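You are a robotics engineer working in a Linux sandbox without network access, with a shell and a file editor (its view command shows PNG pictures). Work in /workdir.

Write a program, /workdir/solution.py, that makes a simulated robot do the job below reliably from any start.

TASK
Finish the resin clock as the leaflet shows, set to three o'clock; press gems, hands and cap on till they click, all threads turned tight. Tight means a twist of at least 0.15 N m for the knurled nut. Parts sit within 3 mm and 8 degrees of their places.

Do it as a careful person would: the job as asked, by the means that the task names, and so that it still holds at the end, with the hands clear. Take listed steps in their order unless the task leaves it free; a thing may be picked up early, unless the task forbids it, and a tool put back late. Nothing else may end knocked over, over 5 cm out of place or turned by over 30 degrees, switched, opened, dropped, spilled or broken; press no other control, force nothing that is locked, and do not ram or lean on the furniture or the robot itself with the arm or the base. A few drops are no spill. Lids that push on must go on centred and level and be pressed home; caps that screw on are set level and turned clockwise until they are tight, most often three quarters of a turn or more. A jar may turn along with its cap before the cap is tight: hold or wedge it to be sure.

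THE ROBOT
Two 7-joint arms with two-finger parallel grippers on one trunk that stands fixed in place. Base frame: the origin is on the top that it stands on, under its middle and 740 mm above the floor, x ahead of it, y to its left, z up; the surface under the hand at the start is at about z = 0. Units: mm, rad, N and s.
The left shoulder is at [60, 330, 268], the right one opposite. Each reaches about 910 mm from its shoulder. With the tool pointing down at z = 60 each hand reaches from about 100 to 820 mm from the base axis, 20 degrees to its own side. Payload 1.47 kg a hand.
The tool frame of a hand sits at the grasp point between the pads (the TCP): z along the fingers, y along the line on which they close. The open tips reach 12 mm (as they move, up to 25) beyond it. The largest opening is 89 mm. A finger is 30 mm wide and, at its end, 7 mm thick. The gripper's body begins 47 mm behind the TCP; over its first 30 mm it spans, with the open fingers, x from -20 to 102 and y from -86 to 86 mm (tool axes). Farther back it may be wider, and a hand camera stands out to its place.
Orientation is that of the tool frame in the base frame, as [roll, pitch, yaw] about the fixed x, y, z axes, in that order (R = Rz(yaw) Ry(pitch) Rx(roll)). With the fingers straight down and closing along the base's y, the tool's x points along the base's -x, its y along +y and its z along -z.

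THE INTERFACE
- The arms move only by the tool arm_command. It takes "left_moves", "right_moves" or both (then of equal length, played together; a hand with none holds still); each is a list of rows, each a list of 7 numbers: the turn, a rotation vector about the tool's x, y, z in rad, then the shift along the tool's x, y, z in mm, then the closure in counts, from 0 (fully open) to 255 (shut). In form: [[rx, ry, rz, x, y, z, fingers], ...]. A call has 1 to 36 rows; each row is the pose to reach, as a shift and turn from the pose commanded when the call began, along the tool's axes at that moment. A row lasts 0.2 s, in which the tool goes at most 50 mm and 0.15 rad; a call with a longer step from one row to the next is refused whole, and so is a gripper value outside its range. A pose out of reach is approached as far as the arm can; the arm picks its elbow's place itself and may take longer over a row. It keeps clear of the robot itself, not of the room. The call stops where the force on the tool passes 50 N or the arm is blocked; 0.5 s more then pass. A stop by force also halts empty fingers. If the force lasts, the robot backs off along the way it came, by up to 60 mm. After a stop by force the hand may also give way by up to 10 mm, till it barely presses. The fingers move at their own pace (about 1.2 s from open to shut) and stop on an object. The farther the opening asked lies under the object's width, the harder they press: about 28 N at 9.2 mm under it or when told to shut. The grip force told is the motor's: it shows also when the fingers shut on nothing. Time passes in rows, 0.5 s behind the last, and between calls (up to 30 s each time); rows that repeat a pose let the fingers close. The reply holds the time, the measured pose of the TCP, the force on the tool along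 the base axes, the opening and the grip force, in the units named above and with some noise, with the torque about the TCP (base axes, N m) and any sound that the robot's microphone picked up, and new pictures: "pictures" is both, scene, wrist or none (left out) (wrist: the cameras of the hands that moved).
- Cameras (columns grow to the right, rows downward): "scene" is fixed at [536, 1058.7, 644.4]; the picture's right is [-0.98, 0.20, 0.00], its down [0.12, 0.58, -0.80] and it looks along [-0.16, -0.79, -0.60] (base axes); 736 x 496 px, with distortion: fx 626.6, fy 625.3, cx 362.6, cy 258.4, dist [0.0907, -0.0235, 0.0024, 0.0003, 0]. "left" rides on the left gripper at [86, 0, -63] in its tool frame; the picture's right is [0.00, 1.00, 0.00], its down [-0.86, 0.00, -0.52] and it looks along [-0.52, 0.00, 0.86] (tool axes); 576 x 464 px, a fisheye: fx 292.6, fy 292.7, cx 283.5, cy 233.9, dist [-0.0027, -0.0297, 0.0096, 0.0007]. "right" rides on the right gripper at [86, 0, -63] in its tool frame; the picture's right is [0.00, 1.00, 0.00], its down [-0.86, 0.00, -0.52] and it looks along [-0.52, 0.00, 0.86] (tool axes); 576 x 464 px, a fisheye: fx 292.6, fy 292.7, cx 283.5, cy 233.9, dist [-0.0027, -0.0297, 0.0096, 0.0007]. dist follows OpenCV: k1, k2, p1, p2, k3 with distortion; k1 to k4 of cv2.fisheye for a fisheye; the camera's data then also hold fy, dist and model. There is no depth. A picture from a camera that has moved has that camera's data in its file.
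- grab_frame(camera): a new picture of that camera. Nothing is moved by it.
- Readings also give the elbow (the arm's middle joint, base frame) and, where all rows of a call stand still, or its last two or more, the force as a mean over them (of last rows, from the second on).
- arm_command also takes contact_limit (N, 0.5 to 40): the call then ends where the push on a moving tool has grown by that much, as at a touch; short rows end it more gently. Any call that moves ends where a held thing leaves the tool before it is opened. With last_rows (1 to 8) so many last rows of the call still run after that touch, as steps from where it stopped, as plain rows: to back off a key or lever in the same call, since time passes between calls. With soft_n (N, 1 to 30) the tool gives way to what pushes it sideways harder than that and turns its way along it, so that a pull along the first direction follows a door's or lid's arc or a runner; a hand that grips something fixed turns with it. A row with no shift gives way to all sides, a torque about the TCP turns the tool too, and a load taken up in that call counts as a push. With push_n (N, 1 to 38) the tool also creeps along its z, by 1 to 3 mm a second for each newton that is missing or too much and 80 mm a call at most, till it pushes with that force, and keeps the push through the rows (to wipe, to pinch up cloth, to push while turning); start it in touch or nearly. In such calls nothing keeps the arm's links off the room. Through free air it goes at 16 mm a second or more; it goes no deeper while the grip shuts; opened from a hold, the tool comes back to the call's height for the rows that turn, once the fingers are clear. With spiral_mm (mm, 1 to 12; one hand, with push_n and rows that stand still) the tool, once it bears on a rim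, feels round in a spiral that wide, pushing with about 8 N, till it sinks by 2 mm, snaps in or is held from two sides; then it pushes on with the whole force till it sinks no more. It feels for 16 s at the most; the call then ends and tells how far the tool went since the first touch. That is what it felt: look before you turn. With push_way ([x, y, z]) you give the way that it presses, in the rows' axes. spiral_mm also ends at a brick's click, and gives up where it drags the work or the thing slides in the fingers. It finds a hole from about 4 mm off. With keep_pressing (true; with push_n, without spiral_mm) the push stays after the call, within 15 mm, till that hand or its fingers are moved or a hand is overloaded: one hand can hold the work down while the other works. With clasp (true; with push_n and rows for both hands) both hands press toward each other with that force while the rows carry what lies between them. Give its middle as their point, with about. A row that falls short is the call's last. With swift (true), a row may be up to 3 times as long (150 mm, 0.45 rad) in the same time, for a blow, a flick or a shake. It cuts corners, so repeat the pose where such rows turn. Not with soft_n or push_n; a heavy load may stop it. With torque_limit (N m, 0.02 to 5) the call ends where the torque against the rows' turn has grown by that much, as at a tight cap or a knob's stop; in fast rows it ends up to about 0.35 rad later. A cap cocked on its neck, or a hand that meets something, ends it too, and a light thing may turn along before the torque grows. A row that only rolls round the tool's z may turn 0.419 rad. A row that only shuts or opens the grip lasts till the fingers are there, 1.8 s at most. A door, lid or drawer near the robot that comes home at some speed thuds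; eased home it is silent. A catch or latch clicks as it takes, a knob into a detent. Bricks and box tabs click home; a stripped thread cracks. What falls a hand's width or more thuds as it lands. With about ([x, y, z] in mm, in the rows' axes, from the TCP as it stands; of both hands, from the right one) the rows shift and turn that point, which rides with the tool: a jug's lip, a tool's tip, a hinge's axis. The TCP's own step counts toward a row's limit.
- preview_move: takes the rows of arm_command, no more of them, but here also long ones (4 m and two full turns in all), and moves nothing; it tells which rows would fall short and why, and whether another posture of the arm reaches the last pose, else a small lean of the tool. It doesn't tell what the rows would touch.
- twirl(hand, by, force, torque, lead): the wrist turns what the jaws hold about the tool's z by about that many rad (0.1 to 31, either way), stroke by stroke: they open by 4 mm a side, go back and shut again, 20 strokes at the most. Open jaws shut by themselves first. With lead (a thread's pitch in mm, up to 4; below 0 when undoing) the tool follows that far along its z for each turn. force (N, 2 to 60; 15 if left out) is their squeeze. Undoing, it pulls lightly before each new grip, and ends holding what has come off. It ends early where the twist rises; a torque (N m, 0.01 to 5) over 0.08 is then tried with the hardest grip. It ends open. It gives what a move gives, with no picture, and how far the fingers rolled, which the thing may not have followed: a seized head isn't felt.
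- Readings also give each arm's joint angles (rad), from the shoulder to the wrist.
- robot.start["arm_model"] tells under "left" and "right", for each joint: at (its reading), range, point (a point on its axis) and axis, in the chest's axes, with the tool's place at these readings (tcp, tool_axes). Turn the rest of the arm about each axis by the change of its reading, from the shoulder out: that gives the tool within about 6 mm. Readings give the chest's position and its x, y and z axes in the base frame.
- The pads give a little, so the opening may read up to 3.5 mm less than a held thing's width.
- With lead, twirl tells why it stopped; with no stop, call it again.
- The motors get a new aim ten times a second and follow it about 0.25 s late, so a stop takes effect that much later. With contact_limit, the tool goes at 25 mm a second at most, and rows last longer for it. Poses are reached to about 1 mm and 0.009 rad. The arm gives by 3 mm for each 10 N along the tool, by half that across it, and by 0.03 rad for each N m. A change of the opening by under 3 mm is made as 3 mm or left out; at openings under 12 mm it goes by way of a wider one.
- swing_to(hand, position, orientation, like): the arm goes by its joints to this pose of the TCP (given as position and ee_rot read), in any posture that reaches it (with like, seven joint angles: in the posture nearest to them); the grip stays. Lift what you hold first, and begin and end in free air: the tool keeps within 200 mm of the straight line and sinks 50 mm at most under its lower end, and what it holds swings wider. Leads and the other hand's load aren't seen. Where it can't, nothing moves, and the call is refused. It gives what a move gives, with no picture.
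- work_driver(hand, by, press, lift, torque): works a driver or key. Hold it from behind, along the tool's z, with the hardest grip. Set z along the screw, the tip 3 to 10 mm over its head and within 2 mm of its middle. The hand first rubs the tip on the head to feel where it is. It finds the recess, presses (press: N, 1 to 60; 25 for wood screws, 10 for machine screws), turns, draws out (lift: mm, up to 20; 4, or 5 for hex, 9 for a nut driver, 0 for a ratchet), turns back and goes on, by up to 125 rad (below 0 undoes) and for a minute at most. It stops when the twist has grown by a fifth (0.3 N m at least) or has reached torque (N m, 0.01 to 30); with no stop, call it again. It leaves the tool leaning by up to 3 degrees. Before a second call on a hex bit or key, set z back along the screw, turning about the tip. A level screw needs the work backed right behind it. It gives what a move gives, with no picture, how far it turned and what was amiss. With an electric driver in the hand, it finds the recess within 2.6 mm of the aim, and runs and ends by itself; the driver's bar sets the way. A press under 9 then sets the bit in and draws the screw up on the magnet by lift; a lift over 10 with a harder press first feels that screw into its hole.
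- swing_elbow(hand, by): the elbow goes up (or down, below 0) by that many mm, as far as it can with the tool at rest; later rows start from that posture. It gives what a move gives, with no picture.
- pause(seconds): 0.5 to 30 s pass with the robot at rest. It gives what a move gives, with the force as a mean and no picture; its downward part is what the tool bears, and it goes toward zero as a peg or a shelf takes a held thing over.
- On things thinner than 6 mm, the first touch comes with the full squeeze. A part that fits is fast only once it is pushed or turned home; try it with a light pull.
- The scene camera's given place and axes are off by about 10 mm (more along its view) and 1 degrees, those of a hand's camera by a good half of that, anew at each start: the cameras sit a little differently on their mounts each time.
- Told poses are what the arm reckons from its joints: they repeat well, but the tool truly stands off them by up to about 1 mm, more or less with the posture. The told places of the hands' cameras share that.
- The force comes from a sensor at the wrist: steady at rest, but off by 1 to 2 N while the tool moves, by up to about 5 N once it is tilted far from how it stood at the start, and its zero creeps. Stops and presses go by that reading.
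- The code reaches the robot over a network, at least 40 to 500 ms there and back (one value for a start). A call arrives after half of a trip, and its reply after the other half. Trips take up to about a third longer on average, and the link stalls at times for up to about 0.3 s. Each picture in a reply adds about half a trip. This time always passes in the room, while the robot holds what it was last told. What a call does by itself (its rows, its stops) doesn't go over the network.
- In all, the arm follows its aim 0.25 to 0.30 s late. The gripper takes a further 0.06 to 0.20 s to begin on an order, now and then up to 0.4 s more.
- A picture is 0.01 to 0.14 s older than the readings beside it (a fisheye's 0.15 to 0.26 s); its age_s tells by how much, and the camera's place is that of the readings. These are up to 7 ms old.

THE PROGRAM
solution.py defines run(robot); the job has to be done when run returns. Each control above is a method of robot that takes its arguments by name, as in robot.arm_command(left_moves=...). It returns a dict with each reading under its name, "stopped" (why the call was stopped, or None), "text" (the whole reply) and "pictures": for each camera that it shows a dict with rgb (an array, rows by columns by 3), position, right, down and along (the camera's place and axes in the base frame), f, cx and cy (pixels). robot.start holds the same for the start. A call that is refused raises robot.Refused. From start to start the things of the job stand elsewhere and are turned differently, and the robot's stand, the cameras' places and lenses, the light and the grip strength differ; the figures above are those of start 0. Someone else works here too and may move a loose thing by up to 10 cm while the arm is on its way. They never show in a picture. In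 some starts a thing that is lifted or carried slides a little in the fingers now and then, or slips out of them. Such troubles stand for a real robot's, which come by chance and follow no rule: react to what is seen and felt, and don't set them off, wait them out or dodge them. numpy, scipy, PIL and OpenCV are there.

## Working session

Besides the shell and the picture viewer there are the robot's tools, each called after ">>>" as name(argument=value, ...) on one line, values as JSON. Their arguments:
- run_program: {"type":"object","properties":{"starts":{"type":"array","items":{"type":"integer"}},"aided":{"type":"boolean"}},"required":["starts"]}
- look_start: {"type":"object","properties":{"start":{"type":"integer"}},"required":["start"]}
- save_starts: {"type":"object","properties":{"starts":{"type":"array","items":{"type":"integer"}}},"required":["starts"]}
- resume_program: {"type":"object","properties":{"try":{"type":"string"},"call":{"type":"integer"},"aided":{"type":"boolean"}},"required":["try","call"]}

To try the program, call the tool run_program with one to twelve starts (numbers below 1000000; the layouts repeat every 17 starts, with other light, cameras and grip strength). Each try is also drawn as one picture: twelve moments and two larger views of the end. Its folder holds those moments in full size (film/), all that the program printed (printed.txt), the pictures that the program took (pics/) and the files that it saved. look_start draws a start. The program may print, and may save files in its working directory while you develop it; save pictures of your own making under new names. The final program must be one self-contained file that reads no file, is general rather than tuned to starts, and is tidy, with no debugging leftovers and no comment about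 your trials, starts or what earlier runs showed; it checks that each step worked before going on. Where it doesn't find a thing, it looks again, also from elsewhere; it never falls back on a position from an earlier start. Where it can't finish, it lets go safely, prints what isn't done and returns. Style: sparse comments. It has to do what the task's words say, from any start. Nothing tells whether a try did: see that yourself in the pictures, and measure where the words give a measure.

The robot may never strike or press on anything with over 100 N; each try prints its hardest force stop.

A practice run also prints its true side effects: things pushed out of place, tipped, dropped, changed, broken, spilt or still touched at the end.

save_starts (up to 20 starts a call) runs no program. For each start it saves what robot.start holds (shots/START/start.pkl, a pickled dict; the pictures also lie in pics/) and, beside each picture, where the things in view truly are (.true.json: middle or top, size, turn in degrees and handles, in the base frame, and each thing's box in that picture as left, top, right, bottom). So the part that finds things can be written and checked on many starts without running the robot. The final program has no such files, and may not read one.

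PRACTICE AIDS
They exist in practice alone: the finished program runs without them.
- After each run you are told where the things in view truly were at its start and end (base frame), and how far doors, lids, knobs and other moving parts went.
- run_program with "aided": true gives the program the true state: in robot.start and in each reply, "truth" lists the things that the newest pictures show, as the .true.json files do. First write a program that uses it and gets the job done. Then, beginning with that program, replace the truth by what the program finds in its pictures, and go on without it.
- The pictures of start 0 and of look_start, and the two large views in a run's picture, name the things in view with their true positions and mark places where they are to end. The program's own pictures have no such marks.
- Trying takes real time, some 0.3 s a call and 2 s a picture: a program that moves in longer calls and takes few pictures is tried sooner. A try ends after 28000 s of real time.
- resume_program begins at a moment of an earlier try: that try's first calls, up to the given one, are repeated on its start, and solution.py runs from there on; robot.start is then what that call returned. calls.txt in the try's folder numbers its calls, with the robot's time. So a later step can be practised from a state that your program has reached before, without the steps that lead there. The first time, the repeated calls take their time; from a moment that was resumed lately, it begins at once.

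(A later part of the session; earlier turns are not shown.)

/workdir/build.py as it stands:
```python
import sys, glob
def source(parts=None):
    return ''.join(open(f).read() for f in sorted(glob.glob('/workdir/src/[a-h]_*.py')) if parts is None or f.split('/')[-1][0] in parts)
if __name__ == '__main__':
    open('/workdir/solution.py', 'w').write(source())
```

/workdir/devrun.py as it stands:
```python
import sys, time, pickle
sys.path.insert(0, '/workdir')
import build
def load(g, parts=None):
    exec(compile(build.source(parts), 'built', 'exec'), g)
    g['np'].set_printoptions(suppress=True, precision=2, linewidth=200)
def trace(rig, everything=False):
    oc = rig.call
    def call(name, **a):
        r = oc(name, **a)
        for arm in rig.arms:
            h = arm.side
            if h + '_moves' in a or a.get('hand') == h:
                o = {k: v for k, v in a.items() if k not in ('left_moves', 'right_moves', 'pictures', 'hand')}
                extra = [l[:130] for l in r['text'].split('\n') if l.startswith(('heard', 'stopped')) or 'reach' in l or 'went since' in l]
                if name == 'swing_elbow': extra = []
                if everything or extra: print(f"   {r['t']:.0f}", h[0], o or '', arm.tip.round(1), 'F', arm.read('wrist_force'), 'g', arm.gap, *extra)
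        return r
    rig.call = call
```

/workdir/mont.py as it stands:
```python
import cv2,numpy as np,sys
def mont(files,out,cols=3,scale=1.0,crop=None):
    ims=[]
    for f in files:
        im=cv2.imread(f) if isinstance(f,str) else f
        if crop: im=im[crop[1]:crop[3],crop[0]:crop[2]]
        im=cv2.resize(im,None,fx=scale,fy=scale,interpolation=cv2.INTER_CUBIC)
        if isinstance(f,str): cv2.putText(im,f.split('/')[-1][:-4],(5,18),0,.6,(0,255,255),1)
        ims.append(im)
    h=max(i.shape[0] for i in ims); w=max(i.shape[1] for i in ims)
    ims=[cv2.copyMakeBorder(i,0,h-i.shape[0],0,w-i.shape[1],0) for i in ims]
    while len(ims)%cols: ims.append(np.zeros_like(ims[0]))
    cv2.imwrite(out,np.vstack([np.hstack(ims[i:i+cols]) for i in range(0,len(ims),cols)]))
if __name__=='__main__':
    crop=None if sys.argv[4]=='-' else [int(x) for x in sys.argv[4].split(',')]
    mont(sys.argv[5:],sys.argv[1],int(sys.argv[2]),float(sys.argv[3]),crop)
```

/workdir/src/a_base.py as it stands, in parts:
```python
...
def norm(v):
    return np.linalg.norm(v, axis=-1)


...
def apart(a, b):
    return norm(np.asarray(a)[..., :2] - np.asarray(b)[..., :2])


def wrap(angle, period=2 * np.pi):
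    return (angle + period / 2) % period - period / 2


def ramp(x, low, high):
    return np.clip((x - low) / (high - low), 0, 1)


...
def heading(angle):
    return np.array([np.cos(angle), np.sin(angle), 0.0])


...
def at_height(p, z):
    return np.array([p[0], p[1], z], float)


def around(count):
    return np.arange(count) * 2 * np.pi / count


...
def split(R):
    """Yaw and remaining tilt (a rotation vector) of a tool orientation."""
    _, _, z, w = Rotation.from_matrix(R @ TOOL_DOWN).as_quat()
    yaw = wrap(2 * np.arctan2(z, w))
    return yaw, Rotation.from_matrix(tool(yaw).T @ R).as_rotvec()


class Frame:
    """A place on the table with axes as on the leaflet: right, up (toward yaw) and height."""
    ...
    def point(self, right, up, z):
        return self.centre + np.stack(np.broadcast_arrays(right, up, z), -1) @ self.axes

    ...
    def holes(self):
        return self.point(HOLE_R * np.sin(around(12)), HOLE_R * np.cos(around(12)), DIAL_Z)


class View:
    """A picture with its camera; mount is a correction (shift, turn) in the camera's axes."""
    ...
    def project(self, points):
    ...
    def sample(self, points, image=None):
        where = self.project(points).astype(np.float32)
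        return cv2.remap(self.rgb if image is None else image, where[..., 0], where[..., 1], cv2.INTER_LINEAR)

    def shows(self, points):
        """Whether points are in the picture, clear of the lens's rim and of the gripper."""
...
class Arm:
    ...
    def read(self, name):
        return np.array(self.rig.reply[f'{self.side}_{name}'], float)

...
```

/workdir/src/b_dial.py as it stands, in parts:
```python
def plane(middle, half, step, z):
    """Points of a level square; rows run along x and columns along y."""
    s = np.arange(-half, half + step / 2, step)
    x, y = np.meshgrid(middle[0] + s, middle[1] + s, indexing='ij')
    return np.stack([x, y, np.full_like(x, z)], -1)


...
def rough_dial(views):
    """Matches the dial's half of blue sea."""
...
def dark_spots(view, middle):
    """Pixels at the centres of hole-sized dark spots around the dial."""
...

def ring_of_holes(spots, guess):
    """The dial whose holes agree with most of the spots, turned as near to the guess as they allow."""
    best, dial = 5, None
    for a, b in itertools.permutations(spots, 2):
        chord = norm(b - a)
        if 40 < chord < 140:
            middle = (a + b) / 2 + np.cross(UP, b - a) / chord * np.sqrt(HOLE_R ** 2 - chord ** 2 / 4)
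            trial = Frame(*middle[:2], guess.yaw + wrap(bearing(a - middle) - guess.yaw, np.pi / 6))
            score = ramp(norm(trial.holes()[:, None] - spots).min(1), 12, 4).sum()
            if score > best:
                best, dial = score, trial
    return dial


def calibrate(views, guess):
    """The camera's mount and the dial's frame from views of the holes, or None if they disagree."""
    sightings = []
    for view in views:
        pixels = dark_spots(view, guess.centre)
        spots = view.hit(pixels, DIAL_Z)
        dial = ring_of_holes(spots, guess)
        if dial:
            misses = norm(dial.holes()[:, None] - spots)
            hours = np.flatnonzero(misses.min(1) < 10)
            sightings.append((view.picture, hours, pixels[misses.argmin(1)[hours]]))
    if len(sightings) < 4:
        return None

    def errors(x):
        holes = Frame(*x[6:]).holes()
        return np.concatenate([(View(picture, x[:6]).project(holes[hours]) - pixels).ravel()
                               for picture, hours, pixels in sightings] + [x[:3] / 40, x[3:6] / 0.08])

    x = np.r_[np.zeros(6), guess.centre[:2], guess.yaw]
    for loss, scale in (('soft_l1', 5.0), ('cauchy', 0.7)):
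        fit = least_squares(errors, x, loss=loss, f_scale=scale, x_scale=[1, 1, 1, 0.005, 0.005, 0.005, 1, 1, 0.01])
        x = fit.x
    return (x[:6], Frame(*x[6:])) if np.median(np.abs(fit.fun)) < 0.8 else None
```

```bash
cd /workdir; python3 - <<'E'
import re
s=open('src/b_dial.py').read()
a=s.index('def ring_of_holes'); b=s.index('def calibrate')
s=s[:a]+'''def ring_of_holes(spots, guess):
    """The hours and indices of the spots that form a ring of holes, turned as near to the guess as they allow."""
    z = spots[:, 0] + 1j * spots[:, 1]
    best, found = 4.5, None
    for (a, b), steps in itertools.product(itertools.permutations(z, 2), range(2, 7)):
        spoke = (a - b) / (1 - np.exp(1j * steps * np.pi / 6))
        if 0.8 < abs(spoke) / HOLE_R < 1.2:
            yaw = guess.yaw + wrap(np.angle(spoke) - guess.yaw, np.pi / 6)
            misses = np.abs((a - spoke + abs(spoke) * np.exp(1j * (yaw - around(12))))[:, None] - z)
            score = ramp(misses.min(1), 12, 3).sum()
            if score > best:
                hours = np.flatnonzero(misses.min(1) < 10)
                best, found = score, (hours, misses.argmin(1)[hours])
    return found


'''+s[b:]
s=s.replace('''        spots = view.hit(pixels, DIAL_Z)
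        dial = ring_of_holes(spots, guess)
        if dial:
            misses = norm(dial.holes()[:, None] - spots)
            hours = np.flatnonzero(misses.min(1) < 10)
            sightings.append((view.picture, hours, pixels[misses.argmin(1)[hours]]))
''','''        ring = ring_of_holes(view.hit(pixels, DIAL_Z), guess)
        if ring:
            sightings.append((view.picture, ring[0], pixels[ring[1]]))
''')
open('src/b_dial.py','w').write(s)
E
cat > t1.py <<'E'
import devrun, glob, dev, pickle
devrun.load(globals(),'abde')
for run,side in (('021_start2','right'),('021_start7','left')):
    vs=[View(dev.pic(f)) for f in sorted(glob.glob(f'runs/{run}/pics/000_*.png'))]
    g=rough_dial(vs); print(g.centre,np.degrees(g.yaw))
    vs=[View(dev.pic(f)) for f in sorted(glob.glob(f'runs/{run}/pics/0[1-9]*_{side}.png'))]
    for v in vs:
        px=dark_spots(v,g.centre); sp=v.hit(px,DIAL_Z); d=ring_of_holes(sp,g)
        print(len(px), d)
    for n in (5,8):
        r=calibrate(vs[:n],g); print(r and (r[0]*[1,1,1,57,57,57], r[1].centre, np.degrees(r[1].yaw)))
for f in sorted(glob.glob('runs/02*/data.pkl')):
    D=pickle.load(open(f,'rb')); print(f, {k:(m*[1,1,1,57,57,57]) for k,m in D['mounts'].items()})
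T=pickle.load(open('truth.pkl','rb')); print(T[2] if not isinstance(T[2],list) else T[2][:3])
E
python3 t1.py
```

```text
[ 360. -255.    0.] 0.0
12 (array([ 0,  1,  2,  3,  4,  5,  6,  7,  8,  9, 10, 11]), array([11, 10,  8,  5,  3,  2,  0,  1,  4,  6,  7,  9]))
17 (array([ 0,  1,  2,  3,  4,  5,  6,  7,  8,  9, 10, 11]), array([14, 13, 11,  8,  4,  3,  1,  2,  5,  7, 10, 12]))
15 (array([ 0,  1,  2,  3,  4,  5,  6,  7,  8,  9, 10, 11]), array([13, 12, 10,  6,  4,  2,  0,  3,  5,  7,  9, 11]))
16 (array([ 0,  1,  2,  3,  4,  5,  6,  7,  8,  9, 10, 11]), array([15, 14, 12, 10,  7,  4,  2,  3,  6,  9, 11, 13]))
13 (array([ 0,  1,  2,  3,  4,  5,  6,  7,  8,  9, 10, 11]), array([12, 10,  8,  6,  4,  2,  0,  1,  3,  5,  9, 11]))
12 (array([ 0,  1,  2,  3,  4,  5,  6,  7,  8,  9, 10, 11]), array([11, 10,  8,  6,  4,  2,  0,  1,  3,  5,  7,  9]))
18 (array([ 0,  1,  2,  3,  5,  6,  7,  8,  9, 10, 11]), array([16, 15, 13, 10,  4,  2,  3,  7,  9, 12, 14]))
15 (array([ 0,  1,  2,  3,  4,  5,  6,  7,  8,  9, 10, 11]), array([14, 13, 10,  7,  4,  1,  0,  2,  5,  8, 11, 12]))
(array([ -8.47,  -1.1 , -19.58,  -0.33,  -0.51,   0.85]), array([ 359.98, -270.4 ,    0.  ]), np.float64(-0.8196735191448693))
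(array([ -8.66,  -1.06, -19.53,  -0.33,  -0.44,   0.74]), array([ 360.01, -270.38,    0.  ]), np.float64(-0.684552840321249))
[415. 190.   0.] 315.0
15 (array([ 0,  1,  2,  3,  4,  5,  6,  7,  8,  9, 10, 11]), array([10,  8,  5,  3,  1,  2,  4,  6,  7,  9, 12, 11]))
15 (array([ 0,  1,  2,  3,  4,  5,  6,  7,  8,  9, 10, 11]), array([10,  8,  6,  3,  2,  1,  4,  5,  7,  9, 12, 11]))
13 (array([ 0,  1,  2,  3,  4,  5,  6,  7,  8,  9, 10, 11]), array([ 9,  7,  4,  2,  0,  1,  3,  5,  6,  8, 10, 11]))
14 (array([ 0,  1,  2,  3,  4,  5,  6,  7,  8,  9, 10, 11]), array([10,  8,  6,  4,  2,  3,  5,  7,  9, 11, 13, 12]))
16 (array([ 0,  1,  2,  3,  4,  5,  6,  7,  8,  9, 10, 11]), array([10,  8,  5,  3,  2,  1,  4,  6,  9, 11, 13, 12]))
20 (array([ 0,  1,  2,  3,  4,  5,  6,  7,  8,  9, 10, 11]), array([13, 11,  8,  5,  2,  3,  6,  9, 12, 14, 16, 15]))
12 (array([ 0,  1,  2,  3,  4,  5,  6,  8,  9, 10, 11]), array([ 8,  5,  4,  2,  0,  1,  3,  6,  7,  9, 10]))
16 (array([ 0,  1,  2,  3,  4,  5,  6,  7,  8,  9, 10, 11]), array([11,  8,  6,  3,  1,  2,  4,  7,  9, 10, 13, 12]))
(array([ 1.96,  0.02, 17.33,  0.19, -1.06,  1.51]), array([417.04, 190.48,   0.  ]), np.float64(313.2188050109449))
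(array([ 0.7 , -0.1 , 17.27,  0.16, -0.54,  0.55]), array([417.02, 190.49,   0.  ]), np.float64(314.3130440517278))
runs/020_start16/data.pkl {'right': array([-4.52,  6.23,  1.68,  0.12, -0.03,  0.15]), 'left': array([ 4.68, -2.83,  2.82,  0.86,  1.48, -0.83])}
runs/021_start0/data.pkl {'left': array([ 4.47,  2.59,  8.53, -0.33, -0.16,  0.51]), 'right': array([ 4.04, -2.43, -5.26, -0.25, -1.14,  2.47])}
runs/021_start11/data.pkl {'right': array([-0.5 ,  4.25, -6.13,  0.03,  0.61, -0.62]), 'left': array([ 2.15, -2.84,  9.58, -0.42,  0.04,  1.36])}
runs/021_start13/data.pkl {'left': array([  1.04,   4.34, -10.86,   0.09,  -1.17,   0.15]), 'right': array([ 0.39,  3.24, -9.84,  0.33,  0.31, -0.49])}
runs/021_start4/data.pkl {'right': array([ 4.92,  3.33, -4.45,  0.43, -0.3 ,  0.46]), 'left': array([  0.89,   4.23, -11.43,  -0.82,  -0.06,   0.51])}
runs/021_start5/data.pkl {'right': array([ -3.41,  -5.27, -12.28,  -0.36,  -0.52,  -0.17]), 'left': array([-3.77, -2.04,  3.94,  0.09, -0.11, -0.18])}
runs/021_start6/data.pkl {'right': array([ 1.08,  5.59,  0.51, -0.3 ,  0.61, -0.32]), 'left': array([ 2.59,  1.72,  0.66,  0.29, -0.14,  0.69])}
[{'name': 'pink rosette', 'centre': [118.0, -183.0, 4.0], 'size': [45.0, 45.0, 8.0], 'yaw': 52.0, 'tilt': 0, 'foot_top_z': [0.0, 8.0], 'box': [439, -62, 484, -27]}, {'name': 'red gem', 'centre': [465.0, -105.0, 11.0], 'size': [18.0, 18.0, 21.0], 'yaw': 35.0, 'tilt': 0, 'foot_top_z': [0.0, 21.0], 'box': [485, 148, 497, 162]}, {'name': 'red gem', 'centre': [482.0, -29.0, 11.0], 'size': [18.0, 18.0, 21.0], 'yaw': 106.0, 'tilt': 0, 'foot_top_z': [0.0, 21.0], 'box': [512, 163, 523, 175]}]
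```

```bash
cd /workdir; ls runs/021_start4/film; grep -n "left" runs/021_start4/calls.txt | head -70 | cut -c1-150
```

```text
00_0s.png
01_27s.png
02_46s.png
03_72s.png
04_99s.png
05_129s.png
06_154s.png
07_203s.png
08_253s.png
09_315s.png
10_372s.png
11_450s.png
```

View /workdir/runs/021_start4/film.png

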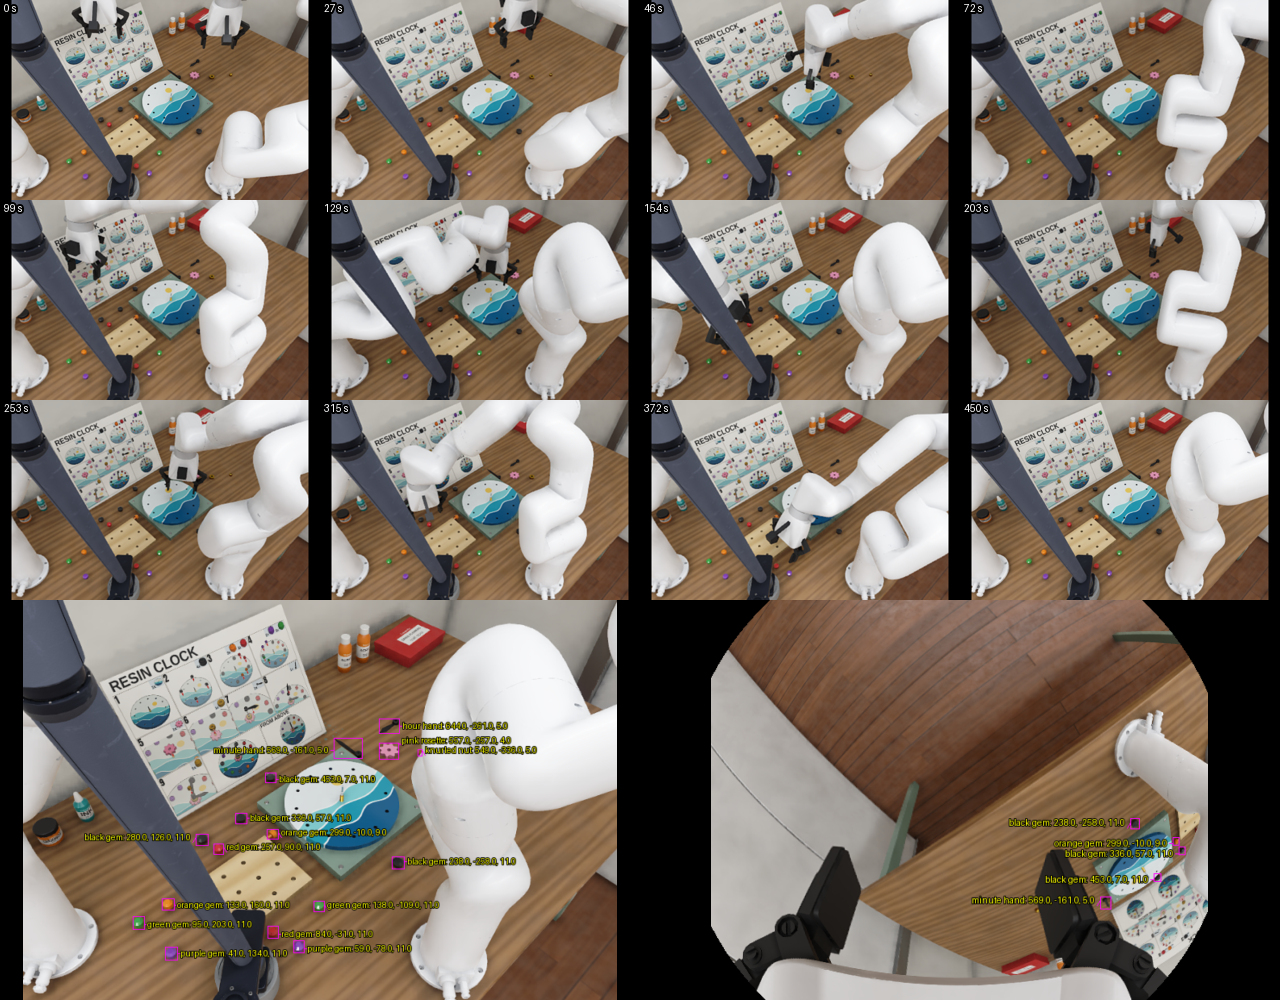

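```bash
cd /workdir; cat > t1.py <<'E'
import devrun, glob, dev, pickle, mont
devrun.load(globals(),'abde')
for f in sorted(glob.glob('runs/02*/data.pkl')):
    D=pickle.load(open(f,'rb')); ims=[]
    for t,pic,mount,tr in D['close']:
        v=View(pic,mount); c=v.project(np.array(t['centre'],float)).astype(int)
        im=cv2.getRectSubPix(pic['rgb'][...,::-1].copy(),(90,90),(float(c[0]),float(c[1])))
        im=cv2.resize(im,None,fx=1.6,fy=1.6,interpolation=cv2.INTER_CUBIC)
        cv2.putText(im,t['name'][:7]+' '+str(t.get('tilt')),(2,10),0,.4,(0,255,255),1); ims.append(im)
    mont.mont(ims,'v/close_%s.png'%f.split('/')[1][4:],11)
    print(f,len(ims))
import mont
mont.mont([cv2.imread('v/close_start%d.png'%s) for s in (0,13,5)],'v/cl_a.png',1)
mont.mont([cv2.imread('v/close_start%d.png'%s) for s in (4,6,11,16)],'v/cl_b.png',1)
E
python3 t1.py
```

```text
runs/020_start16/data.pkl 32
runs/021_start0/data.pkl 26
runs/021_start11/data.pkl 28
runs/021_start13/data.pkl 31
runs/021_start4/data.pkl 30
runs/021_start5/data.pkl 30
runs/021_start6/data.pkl 32
```

View /workdir/v/cl_a.png

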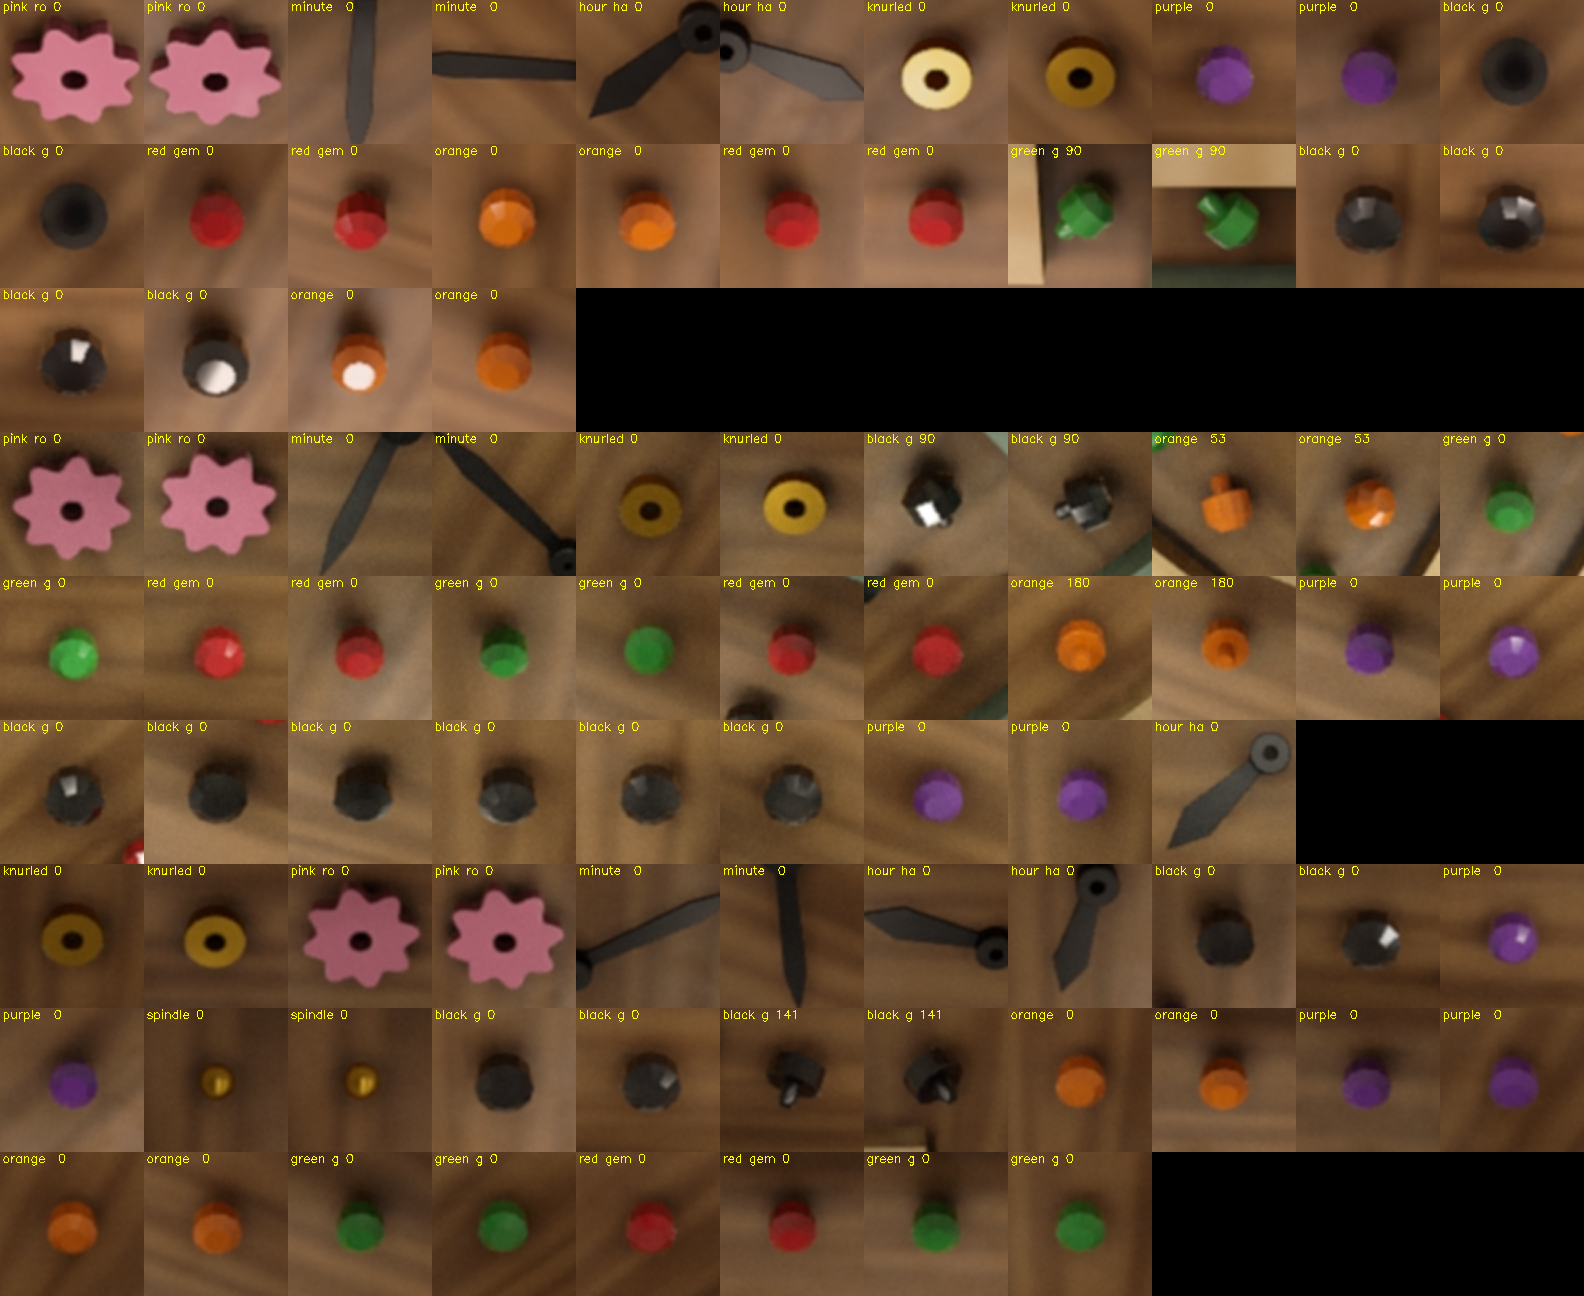

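View /workdir/v/cl_b.png

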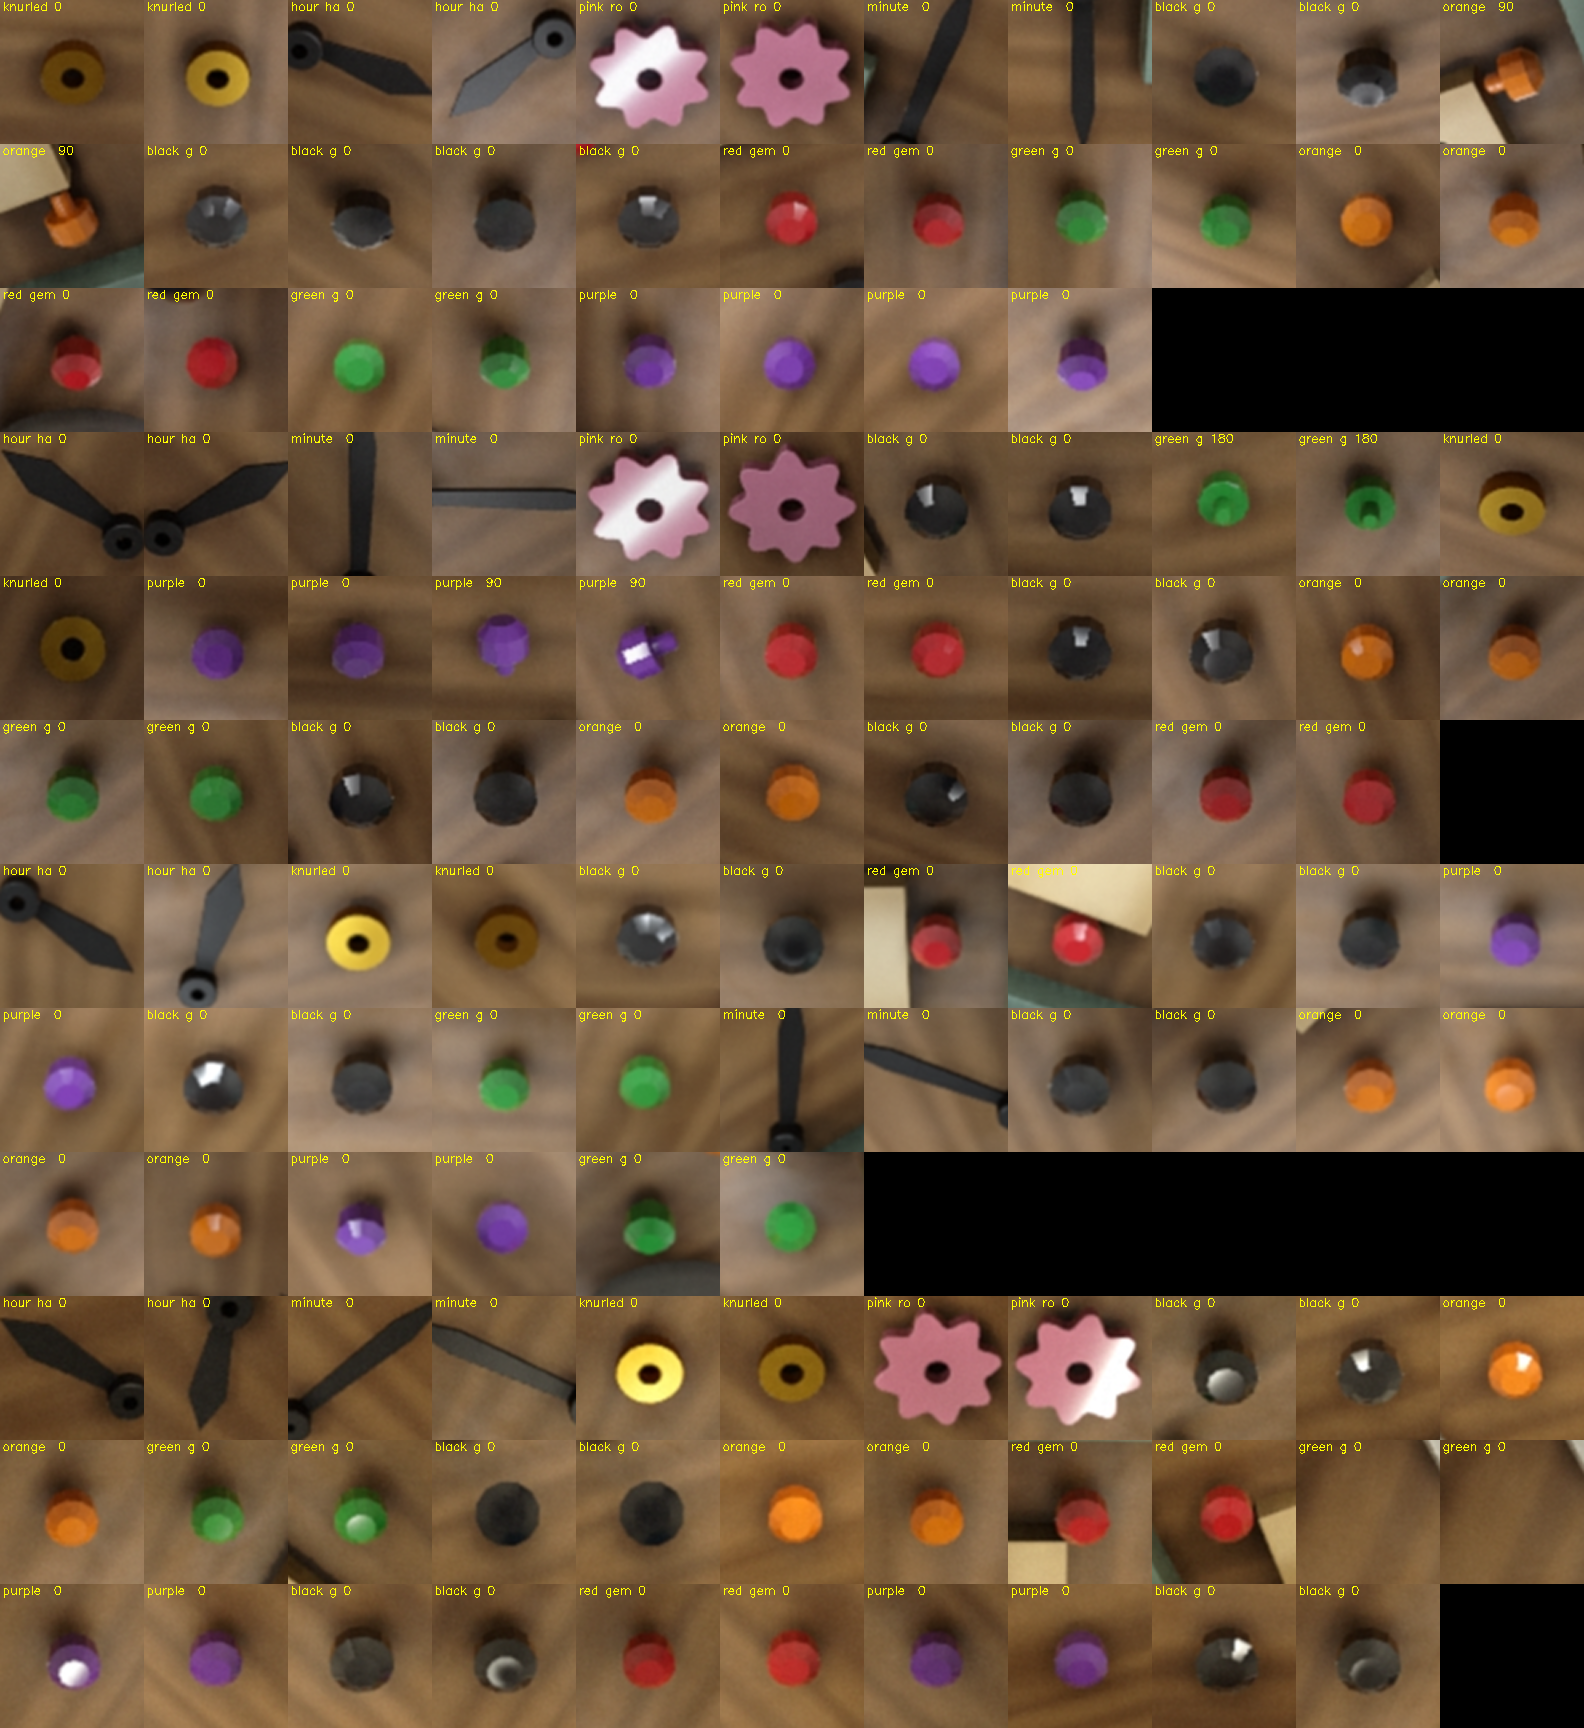

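```bash
cd /workdir; python3 -c "import matplotlib; print(matplotlib.__version__)"; nproc; cat > t1.py <<'E'
import devrun, glob, dev, pickle, mont
devrun.load(globals(),'abde')
for f in sorted(glob.glob('runs/02*/data.pkl')):
    D=pickle.load(open(f,'rb'))
    dial=list(D['dials'].values())[0]; dial=Frame(*dial[0][:2],dial[1])
    print(f)
    for side,m in D['mounts'].items():
        for pic,mount in D['survey']:
            if mount is not m and not np.allclose(mount,m): continue
            v=View(pic,mount)
            def col(r,u,z,w=12):
                p=plane(dial.point(r,u,0),w,3.,z); ok=v.shows(p)
                return np.median(v.sample(p)[ok],0) if ok.mean()>.9 else np.zeros(3)
            print('  ',side,'sky',col(-35,55,32),'sun',col(33,47,32,6),'navy',col(0,-75,32,6),'plate',col(105,-105,20,4),'wood',col(200,0,0,40),'body',np.median(pic['rgb'][440:460,230:340].reshape(-1,3),0))
    if '11' in f: break
for s in pickle.load(open('truth.pkl','rb')).values():
    for t in s:
        if t.get('tilt'): print(t)
E
python3 t1.py
```

```text
2
runs/020_start16/data.pkl
   right sky [237. 239. 220.] sun [240. 201.  73.] navy [ 36. 101. 131.] plate [161. 174. 145.] wood [0. 0. 0.] body [158.  145.5 121. ]
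   right sky [201. 201. 184.] sun [196. 160.  54.] navy [ 62. 103. 122.] plate [0. 0. 0.] wood [0. 0. 0.] body [134. 125. 107.]
   right sky [222. 222. 203.] sun [218. 180.  66.] navy [ 31.  90. 118.] plate [134. 148. 119.] wood [0. 0. 0.] body [154. 149. 128.]
   right sky [225. 226. 208.] sun [212. 173.  62.] navy [ 30.  87. 114.] plate [125. 138. 112.] wood [0. 0. 0.] body [145. 139. 117.]
   right sky [208. 209. 191.] sun [196. 159.  58.] navy [ 30.  83. 109.] plate [113.5 127.  102. ] wood [0. 0. 0.] body [156. 146. 124.]
   right sky [228. 230. 215.] sun [228. 196.  85.] navy [ 56.  98. 117.] plate [104.5 115.5  91. ] wood [118.  83.  46.] body [148. 134. 111.]
   right sky [0. 0. 0.] sun [0. 0. 0.] navy [0. 0. 0.] plate [0. 0. 0.] wood [0. 0. 0.] body [155. 141. 118.]
   right sky [0. 0. 0.] sun [0. 0. 0.] navy [0. 0. 0.] plate [147.  155.  131.5] wood [140. 109.  75.] body [155. 142. 118.]
   right sky [234. 236. 219.] sun [233. 198.  88.] navy [0. 0. 0.] plate [167. 174. 149.] wood [140. 109.  75.] body [144. 130. 108.]
   right sky [0. 0. 0.] sun [0. 0. 0.] navy [0. 0. 0.] plate [0. 0. 0.] wood [0. 0. 0.] body [152. 132. 103.]
   right sky [186. 185. 167.] sun [0. 0. 0.] navy [0. 0. 0.] plate [116.  127.5 102. ] wood [0. 0. 0.] body [134. 118.  93.]
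   left sky [192. 186. 166.] sun [197. 158.  56.] navy [24. 76. 98.] plate [109. 116.  91.] wood [115.  79.  43.] body [173. 158. 134.]
   left sky [197. 190. 168.] sun [0. 0. 0.] navy [ 52.  97. 117.] plate [123.  130.5 102.5] wood [0. 0. 0.] body [145. 106.  64.]
   left sky [199. 192. 170.] sun [202. 160.  55.] navy [ 30.  84. 107.] plate [115. 122.  96.] wood [0. 0. 0.] body [85. 58. 38.]
   left sky [207. 200. 179.] sun [211. 169.  61.] navy [18. 72. 96.] plate [0. 0. 0.] wood [0. 0. 0.] body [147. 108.  67.]
   left sky [185. 179. 159.] sun [0. 0. 0.] navy [23. 71. 92.] plate [104.  111.5  86. ] wood [0. 0. 0.] body [139. 149. 125.]
   left sky [0. 0. 0.] sun [196. 158.  54.] navy [21. 68. 89.] plate [109.  114.5  90. ] wood [109.  73.  39.] body [172. 158. 135.]
   left sky [204. 197. 179.] sun [206. 169.  78.] navy [17. 64. 87.] plate [101. 108.  83.] wood [115.  77.  42.] body [173. 157. 129.]
   left sky [215. 209. 189.] sun [215. 180.  93.] navy [0. 0. 0.] plate [0. 0. 0.] wood [123.  90.  51.] body [124.  87.  49.]
   left sky [0. 0. 0.] sun [0. 0. 0.] navy [0. 0. 0.] plate [0. 0. 0.] wood [0. 0. 0.] body [209. 192. 162.]
runs/021_start0/data.pkl
   left sky [207. 194. 184.] sun [210. 167.  67.] navy [ 30.  87. 116.] plate [125.5 129.5 108.5] wood [116.5  78.   45. ] body [198. 178. 159.]
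   left sky [205. 192. 181.] sun [196. 152.  60.] navy [ 29.  85. 114.] plate [125.  130.  108.5] wood [0. 0. 0.] body [188. 168. 151.]
   left sky [208. 195. 184.] sun [202. 158.  64.] navy [ 29.  84. 112.] plate [121. 126. 105.] wood [110.  74.  42.] body [103.  73.  50.]
   left sky [206. 194. 182.] sun [200. 155.  62.] navy [ 28.  84. 112.] plate [129. 133. 113.] wood [116.  79.  47.] body [74. 56. 43.]
   left sky [207. 194. 183.] sun [202. 156.  59.] navy [189. 184. 185.] plate [140.5 143.  122. ] wood [0. 0. 0.] body [152. 109.  75.]
   left sky [222. 208. 196.] sun [225. 185.  89.] navy [0. 0. 0.] plate [0. 0. 0.] wood [131.  93.  64.] body [181. 162. 145.]
   left sky [0. 0. 0.] sun [0. 0. 0.] navy [0. 0. 0.] plate [0. 0. 0.] wood [0. 0. 0.] body [137. 120. 103.]
   left sky [0. 0. 0.] sun [0. 0. 0.] navy [0. 0. 0.] plate [0. 0. 0.] wood [0. 0. 0.] body [156. 140. 125.]
   left sky [214. 201. 189.] sun [215. 172.  82.] navy [0. 0. 0.] plate [0. 0. 0.] wood [0. 0. 0.] body [191. 171. 152.]
   left sky [235. 220. 208.] sun [237. 193.  90.] navy [ 21.  79. 109.] plate [111.  115.5  95.5] wood [121.  80.  46.] body [211. 190. 171.]
   left sky [0. 0. 0.] sun [0. 0. 0.] navy [ 25.  77. 106.] plate [117.  122.  101.5] wood [0. 0. 0.] body [82. 53. 36.]
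   left sky [0. 0. 0.] sun [0. 0. 0.] navy [0. 0. 0.] plate [0. 0. 0.] wood [0. 0. 0.] body [77. 51. 35.]
   left sky [227. 213. 201.] sun [230. 191.  99.] navy [0. 0. 0.] plate [0. 0. 0.] wood [0. 0. 0.] body [204. 184. 164.]
   right sky [190. 185. 178.] sun [191. 161.  72.] navy [ 30.  82. 110.] plate [125.  130.5 116. ] wood [119.  87.  60.] body [121. 111. 100.]
   right sky [228. 222. 213.] sun [221. 184.  89.] navy [ 37.  98. 133.] plate [143.  153.  132.5] wood [141. 102.  68.] body [145. 134. 120.]
   right sky [225. 220. 211.] sun [220. 182.  77.] navy [ 32.  98. 133.] plate [137.  146.5 125. ] wood [134.  95.  58.] body [164. 160. 148.]
   right sky [212. 207. 199.] sun [206. 171.  72.] navy [ 27.  89. 121.] plate [128.5 138.  119. ] wood [0. 0. 0.] body [154. 142. 127.]
   right sky [198. 193. 185.] sun [190. 157.  62.] navy [ 55.  97. 124.] plate [146.5 151.  135. ] wood [118.  84.  52.] body [128. 116. 105.]
   right sky [0. 0. 0.] sun [214. 204. 175.] navy [0. 0. 0.] plate [0. 0. 0.] wood [123.  88.  55.] body [133. 118. 106.]
   right sky [0. 0. 0.] sun [0. 0. 0.] navy [ 61. 107. 137.] plate [156.5 162.  145. ] wood [139.  106.   79.5] body [132. 118. 104.]
runs/021_start11/data.pkl
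   right sky [223. 232. 236.] sun [225. 202.  98.] navy [128. 158. 186.] plate [131.5 153.  143.5] wood [0. 0. 0.] body [151.5 151.  147. ]
   right sky [234. 244. 247.] sun [223. 194.  86.] navy [105. 145. 181.] plate [0. 0. 0.] wood [0. 0. 0.] body [159. 156. 149.]
   right sky [242. 251. 254.] sun [232. 206.  98.] navy [ 59. 118. 162.] plate [133.5 158.  146. ] wood [134. 106.  74.] body [170. 170. 162.]
   right sky [231. 241. 244.] sun [229. 203.  99.] navy [ 36. 107. 155.] plate [137.5 162.  150.5] wood [129. 100.  67.] body [203. 205. 203.]
   right sky [235. 245. 249.] sun [230. 205.  96.] navy [ 44. 112. 160.] plate [139.5 164.5 153. ] wood [127.  99.  66.] body [213. 217. 220.]
   right sky [244. 254. 255.] sun [246. 227. 126.] navy [ 63. 123. 169.] plate [123.5 147.  134.5] wood [145. 113.  78.] body [199. 201. 201.]
   right sky [0. 0. 0.] sun [0. 0. 0.] navy [ 30. 102. 150.] plate [162. 183. 176.] wood [144. 117.  89.] body [155. 151. 143.]
   right sky [222. 231. 235.] sun [225. 206. 117.] navy [0. 0. 0.] plate [0. 0. 0.] wood [148. 126. 106.] body [149. 148. 143.]
   right sky [227. 235. 238.] sun [238. 230. 197.] navy [0. 0. 0.] plate [150.  167.5 162. ] wood [150.5 130.  112. ] body [146. 144. 138.]
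   right sky [0. 0. 0.] sun [0. 0. 0.] navy [0. 0. 0.] plate [0. 0. 0.] wood [0. 0. 0.] body [173. 173. 169.]
   right sky [0. 0. 0.] sun [0. 0. 0.] navy [ 56. 106. 144.] plate [135.  154.  144.5] wood [0. 0. 0.] body [166. 162. 152.]
   left sky [217. 221. 220.] sun [221. 193.  91.] navy [ 30.  85. 123.] plate [ 98.  113.5 102. ] wood [129.  99.  66.] body [175. 172. 168.]
   left sky [203. 208. 207.] sun [219. 188.  90.] navy [ 28.  91. 132.] plate [108.  124.5 112. ] wood [0. 0. 0.] body [145. 116.  88.]
   left sky [195. 200. 200.] sun [201. 170.  76.] navy [ 31.  86. 122.] plate [101. 117. 105.] wood [0. 0. 0.] body [80. 69. 60.]
   left sky [187. 192. 191.] sun [193. 164.  72.] navy [ 61.  96. 124.] plate [0. 0. 0.] wood [0. 0. 0.] body [143. 115.  87.]
   left sky [190. 195. 193.] sun [196. 166.  75.] navy [ 21.  76. 114.] plate [ 97.5 114.5 102. ] wood [0. 0. 0.] body [181. 181. 174.]
   left sky [0. 0. 0.] sun [0. 0. 0.] navy [ 22.  79. 117.] plate [105. 122. 109.] wood [128.  97.  63.] body [197. 195. 193.]
   left sky [220. 223. 224.] sun [223. 198.  99.] navy [ 18.  82. 123.] plate [101. 117. 104.] wood [128.  97.  64.] body [133. 103.  72.]
   left sky [0. 0. 0.] sun [0. 0. 0.] navy [0. 0. 0.] plate [0. 0. 0.] wood [0. 0. 0.] body [230. 225. 212.]
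   left sky [232. 237. 237.] sun [236. 212. 119.] navy [ 64. 112. 148.] plate [114.5 135.  132.5] wood [141. 109.  75.] body [147. 119.  91.]
{'name': 'green gem', 'centre': [479.0, 343.0, 9.0], 'size': [18.0, 18.0, 21.0], 'yaw': -178.0, 'tilt': 90, 'foot_top_z': [-1.0, 19.0], 'box': [455, 206, 467, 217]}
{'name': 'black gem', 'centre': [464.0, -39.0, 11.0], 'size': [22.0, 22.0, 21.0], 'yaw': -133.0, 'tilt': 90, 'foot_top_z': [-5.0, 26.0], 'box': [510, 151, 523, 165]}
{'name': 'orange gem', 'centre': [299.0, -10.0, 9.0], 'size': [18.0, 18.0, 21.0], 'yaw': 45.0, 'tilt': 90, 'foot_top_z': [-3.0, 21.0], 'box': [480, 82, 498, 102]}
{'name': 'black gem', 'centre': [404.0, 204.0, 12.0], 'size': [22.0, 22.0, 21.0], 'yaw': -112.0, 'tilt': 141, 'foot_top_z': [-4.0, 28.0]}
{'name': 'green gem', 'centre': [506.0, 102.0, 11.0], 'size': [18.0, 18.0, 21.0], 'yaw': 122.0, 'tilt': 180, 'foot_top_z': [0.0, 21.0], 'box': [521, 194, 532, 207]}
{'name': 'purple gem', 'centre': [458.0, 81.0, 9.0], 'size': [18.0, 18.0, 21.0], 'yaw': -86.0, 'tilt': 90, 'foot_top_z': [-4.0, 22.0], 'box': [521, 166, 533, 182]}
{'name': 'orange gem', 'centre': [473.0, 421.0, 11.0], 'size': [18.0, 18.0, 21.0], 'yaw': -4.0, 'tilt': 180, 'foot_top_z': [0.0, 21.0], 'box': [531, 178, 543, 191]}
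{'name': 'orange gem', 'centre': [620.0, 277.0, 8.0], 'size': [18.0, 18.0, 21.0], 'yaw': 115.0, 'tilt': 53, 'foot_top_z': [-6.0, 23.0], 'box': [446, 255, 457, 268]}
{'name': 'black gem', 'centre': [605.0, 228.0, 11.0], 'size': [22.0, 22.0, 21.0], 'yaw': -154.0, 'tilt': 90, 'foot_top_z': [-2.0, 23.0], 'box': [422, 248, 436, 264]}Traceback (most recent call last):
  File "<string>", line 1, in <module>
    import matplotlib; print(matplotlib.__version__)
    ^^^^^^^^^^^^^^^^^
ModuleNotFoundError: No module named 'matplotlib'
```

```bash
cd /workdir; cat > data.py <<'E'
import glob, pickle, numpy as np
def sets(g, pat='runs/02*/data.pkl'):
    View, Frame, plane = g['View'], g['Frame'], g['plane']
    for f in sorted(glob.glob(pat)):
        D=pickle.load(open(f,'rb')); D['name']=f.split('/')[1]
        d=list(D['dials'].values())[0]; D['dial']=dial=Frame(*d[0][:2],d[1])
        D['white']={}
        for side,m in D['mounts'].items():
            vs=[View(p,m) for p,mm in D['survey'] if np.allclose(mm,m)][:5]
            P=plane(dial.point(-35,60,0),15,3.,32)
            D['white'][side]=np.median(np.vstack([v.sample(P)[v.shows(P)] for v in vs]),0)
        D['side']=lambda m,D=D:[s for s,mm in D['mounts'].items() if np.allclose(m,mm)][0]
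        yield D
E
cat > t1.py <<'E'
import devrun, glob, dev, pickle, mont, data
devrun.load(globals(),'abde')
S={}
for D in data.sets(globals()):
    print(D['name'],D['white'])
    for t,pic,m,tr in D['close']:
        if t.get('tilt') or not any(x['name']==t['name'] and apart(x['centre'],t['centre'])<3 for x in tr): continue
        v=View(pic,m); rgb=cv2.GaussianBlur(pic['rgb'],(0,0),.7)*(210/D['white'][D['side'](m)])
        c=np.array(t['centre'],float); n=t['name']
        if 'gem' in n: r=t['size'][0]/2-2.5; P=[at_height(c,z)+r*heading(a) for a in around(12) for z in (9,17)]
        elif 'nut' in n: P=[at_height(c,z)+9.5*heading(a) for a in around(12) for z in (2,9)]
        elif 'cap' in n: P=[at_height(c,z)+4.5*heading(a) for a in around(12) for z in (2,10)]
        elif 'ros' in n: P=[at_height(c,8)+15*heading(a) for a in around(12)]
        else: P=[at_height(c,1)+2*heading(a) for a in around(12)]
        mask=np.zeros(rgb.shape[:2],np.uint8); cv2.fillConvexPoly(mask,cv2.convexHull(v.project(np.array(P)).round().astype(np.int32)),1)
        px=rgb[mask>0]; S.setdefault(n.split()[0],[]).append(px[np.random.choice(len(px),150)])
        if 'hand' not in n:
            W=np.array([[at_height(c,0)+r*heading(a) for a in around(60)] for r in np.linspace(12,40,8)]); 
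            big=cv2.dilate(mask,np.ones((13,13) if 'ros' not in n else (35,35),np.uint8))
            ok=(v.sample(W,big)==0)
            px=v.sample(W,rgb.astype(np.float32))[ok]; S.setdefault('bg',[]).append(px[np.random.choice(len(px),100)])
col={'bg':(60,100,140),'black':(0,0,0),'minute':(90,90,90),'hour':(90,90,90),'red':(0,0,255),'orange':(0,140,255),'purple':(200,0,150),'green':(0,180,0),'pink':(200,150,255),'knurled':(0,210,210),'spindle':(200,200,0)}
A=np.full((900,900,3),255,np.uint8); B=A.copy()
for k in col:
    p=np.vstack(S[k]); L=np.log(p+10)
    a=L[:,0]-L[:,1]; b=L[:,2]-L[:,1]; l=L.mean(1)
    for x,y,z in zip(a,b,l):
        cv2.circle(A,(int(330+x*300),int(400-y*300)),1,col[k],-1)
        cv2.circle(B,(int(330+(x-y)*200),int(880-(z-2.5)*270)),1,col[k],-1)
    print(k,len(p),np.percentile(np.c_[a,b,l],[5,50,95],axis=0).T.round(2).tolist())
for g in np.arange(-1,2.1,.5):
    cv2.line(A,(int(330+g*300),0),(int(330+g*300),900),(200,200,200)); cv2.line(A,(0,int(400+g*300)),(900,int(400+g*300)),(200,200,200))
    cv2.line(B,(int(330+g*200),0),(int(330+g*200),900),(200,200,200))
for g in np.arange(2.5,6,.5): cv2.line(B,(0,int(880-(g-2.5)*270)),(900,int(880-(g-2.5)*270)),(200,200,200))
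cv2.imwrite('v/sc.png',np.hstack([A,B]))
E
python3 t1.py
```

```text
020_start16 {'right': array([220., 221., 202.]), 'left': array([195., 188., 168.])}
021_start0 {'left': array([207., 194., 183.]), 'right': array([212., 207., 199.])}
021_start11 {'right': array([232., 242., 245.]), 'left': array([195., 200., 199.])}
021_start13 {'left': array([195., 196., 180.]), 'right': array([228., 234., 220.])}
021_start4 {'right': array([202., 206., 207.]), 'left': array([191., 199., 202.])}
021_start5 {'right': array([176., 171., 159.]), 'left': array([181., 174., 160.])}
021_start6 {'right': array([175., 179., 178.]), 'left': array([171., 184., 187.])}
bg 16200 [[0.19, 0.27, 0.36], [-0.45, -0.32, -0.17], [4.2, 4.58, 4.9]]
black 6900 [[0.01, 0.07, 0.28], [-0.26, -0.04, 0.03], [3.52, 4.0, 4.84]]
minute 2100 [[0.02, 0.2, 0.33], [-0.41, -0.18, 0.0], [3.66, 4.28, 4.68]]
hour 1950 [[0.0, 0.05, 0.09], [-0.1, -0.02, 0.02], [3.56, 3.79, 4.67]]
red 3600 [[0.82, 1.17, 1.48], [-0.27, -0.01, 0.1], [3.77, 4.35, 4.62]]
orange 3300 [[0.48, 0.6, 0.79], [-1.52, -1.03, -0.51], [3.9, 4.53, 4.88]]
purple 3600 [[0.35, 0.54, 0.69], [0.44, 0.72, 0.93], [4.21, 4.64, 4.99]]
green 3000 [[-0.91, -0.65, -0.39], [-0.95, -0.74, -0.53], [3.77, 4.4, 4.72]]
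pink 1800 [[0.03, 0.46, 0.59], [0.01, 0.17, 0.19], [3.83, 5.07, 5.58]]
knurled 2100 [[0.06, 0.3, 0.6], [-1.38, -1.16, -0.34], [2.97, 4.21, 5.32]]Traceback (most recent call last):
  File "/workdir/t1.py", line 25, in <module>
    p=np.vstack(S[k]); L=np.log(p+10)
                ~^^^
KeyError: 'spindle'
```

View /workdir/v/sc.png

```text
The path /workdir/v/sc.png does not exist. Please provide a valid path.
```

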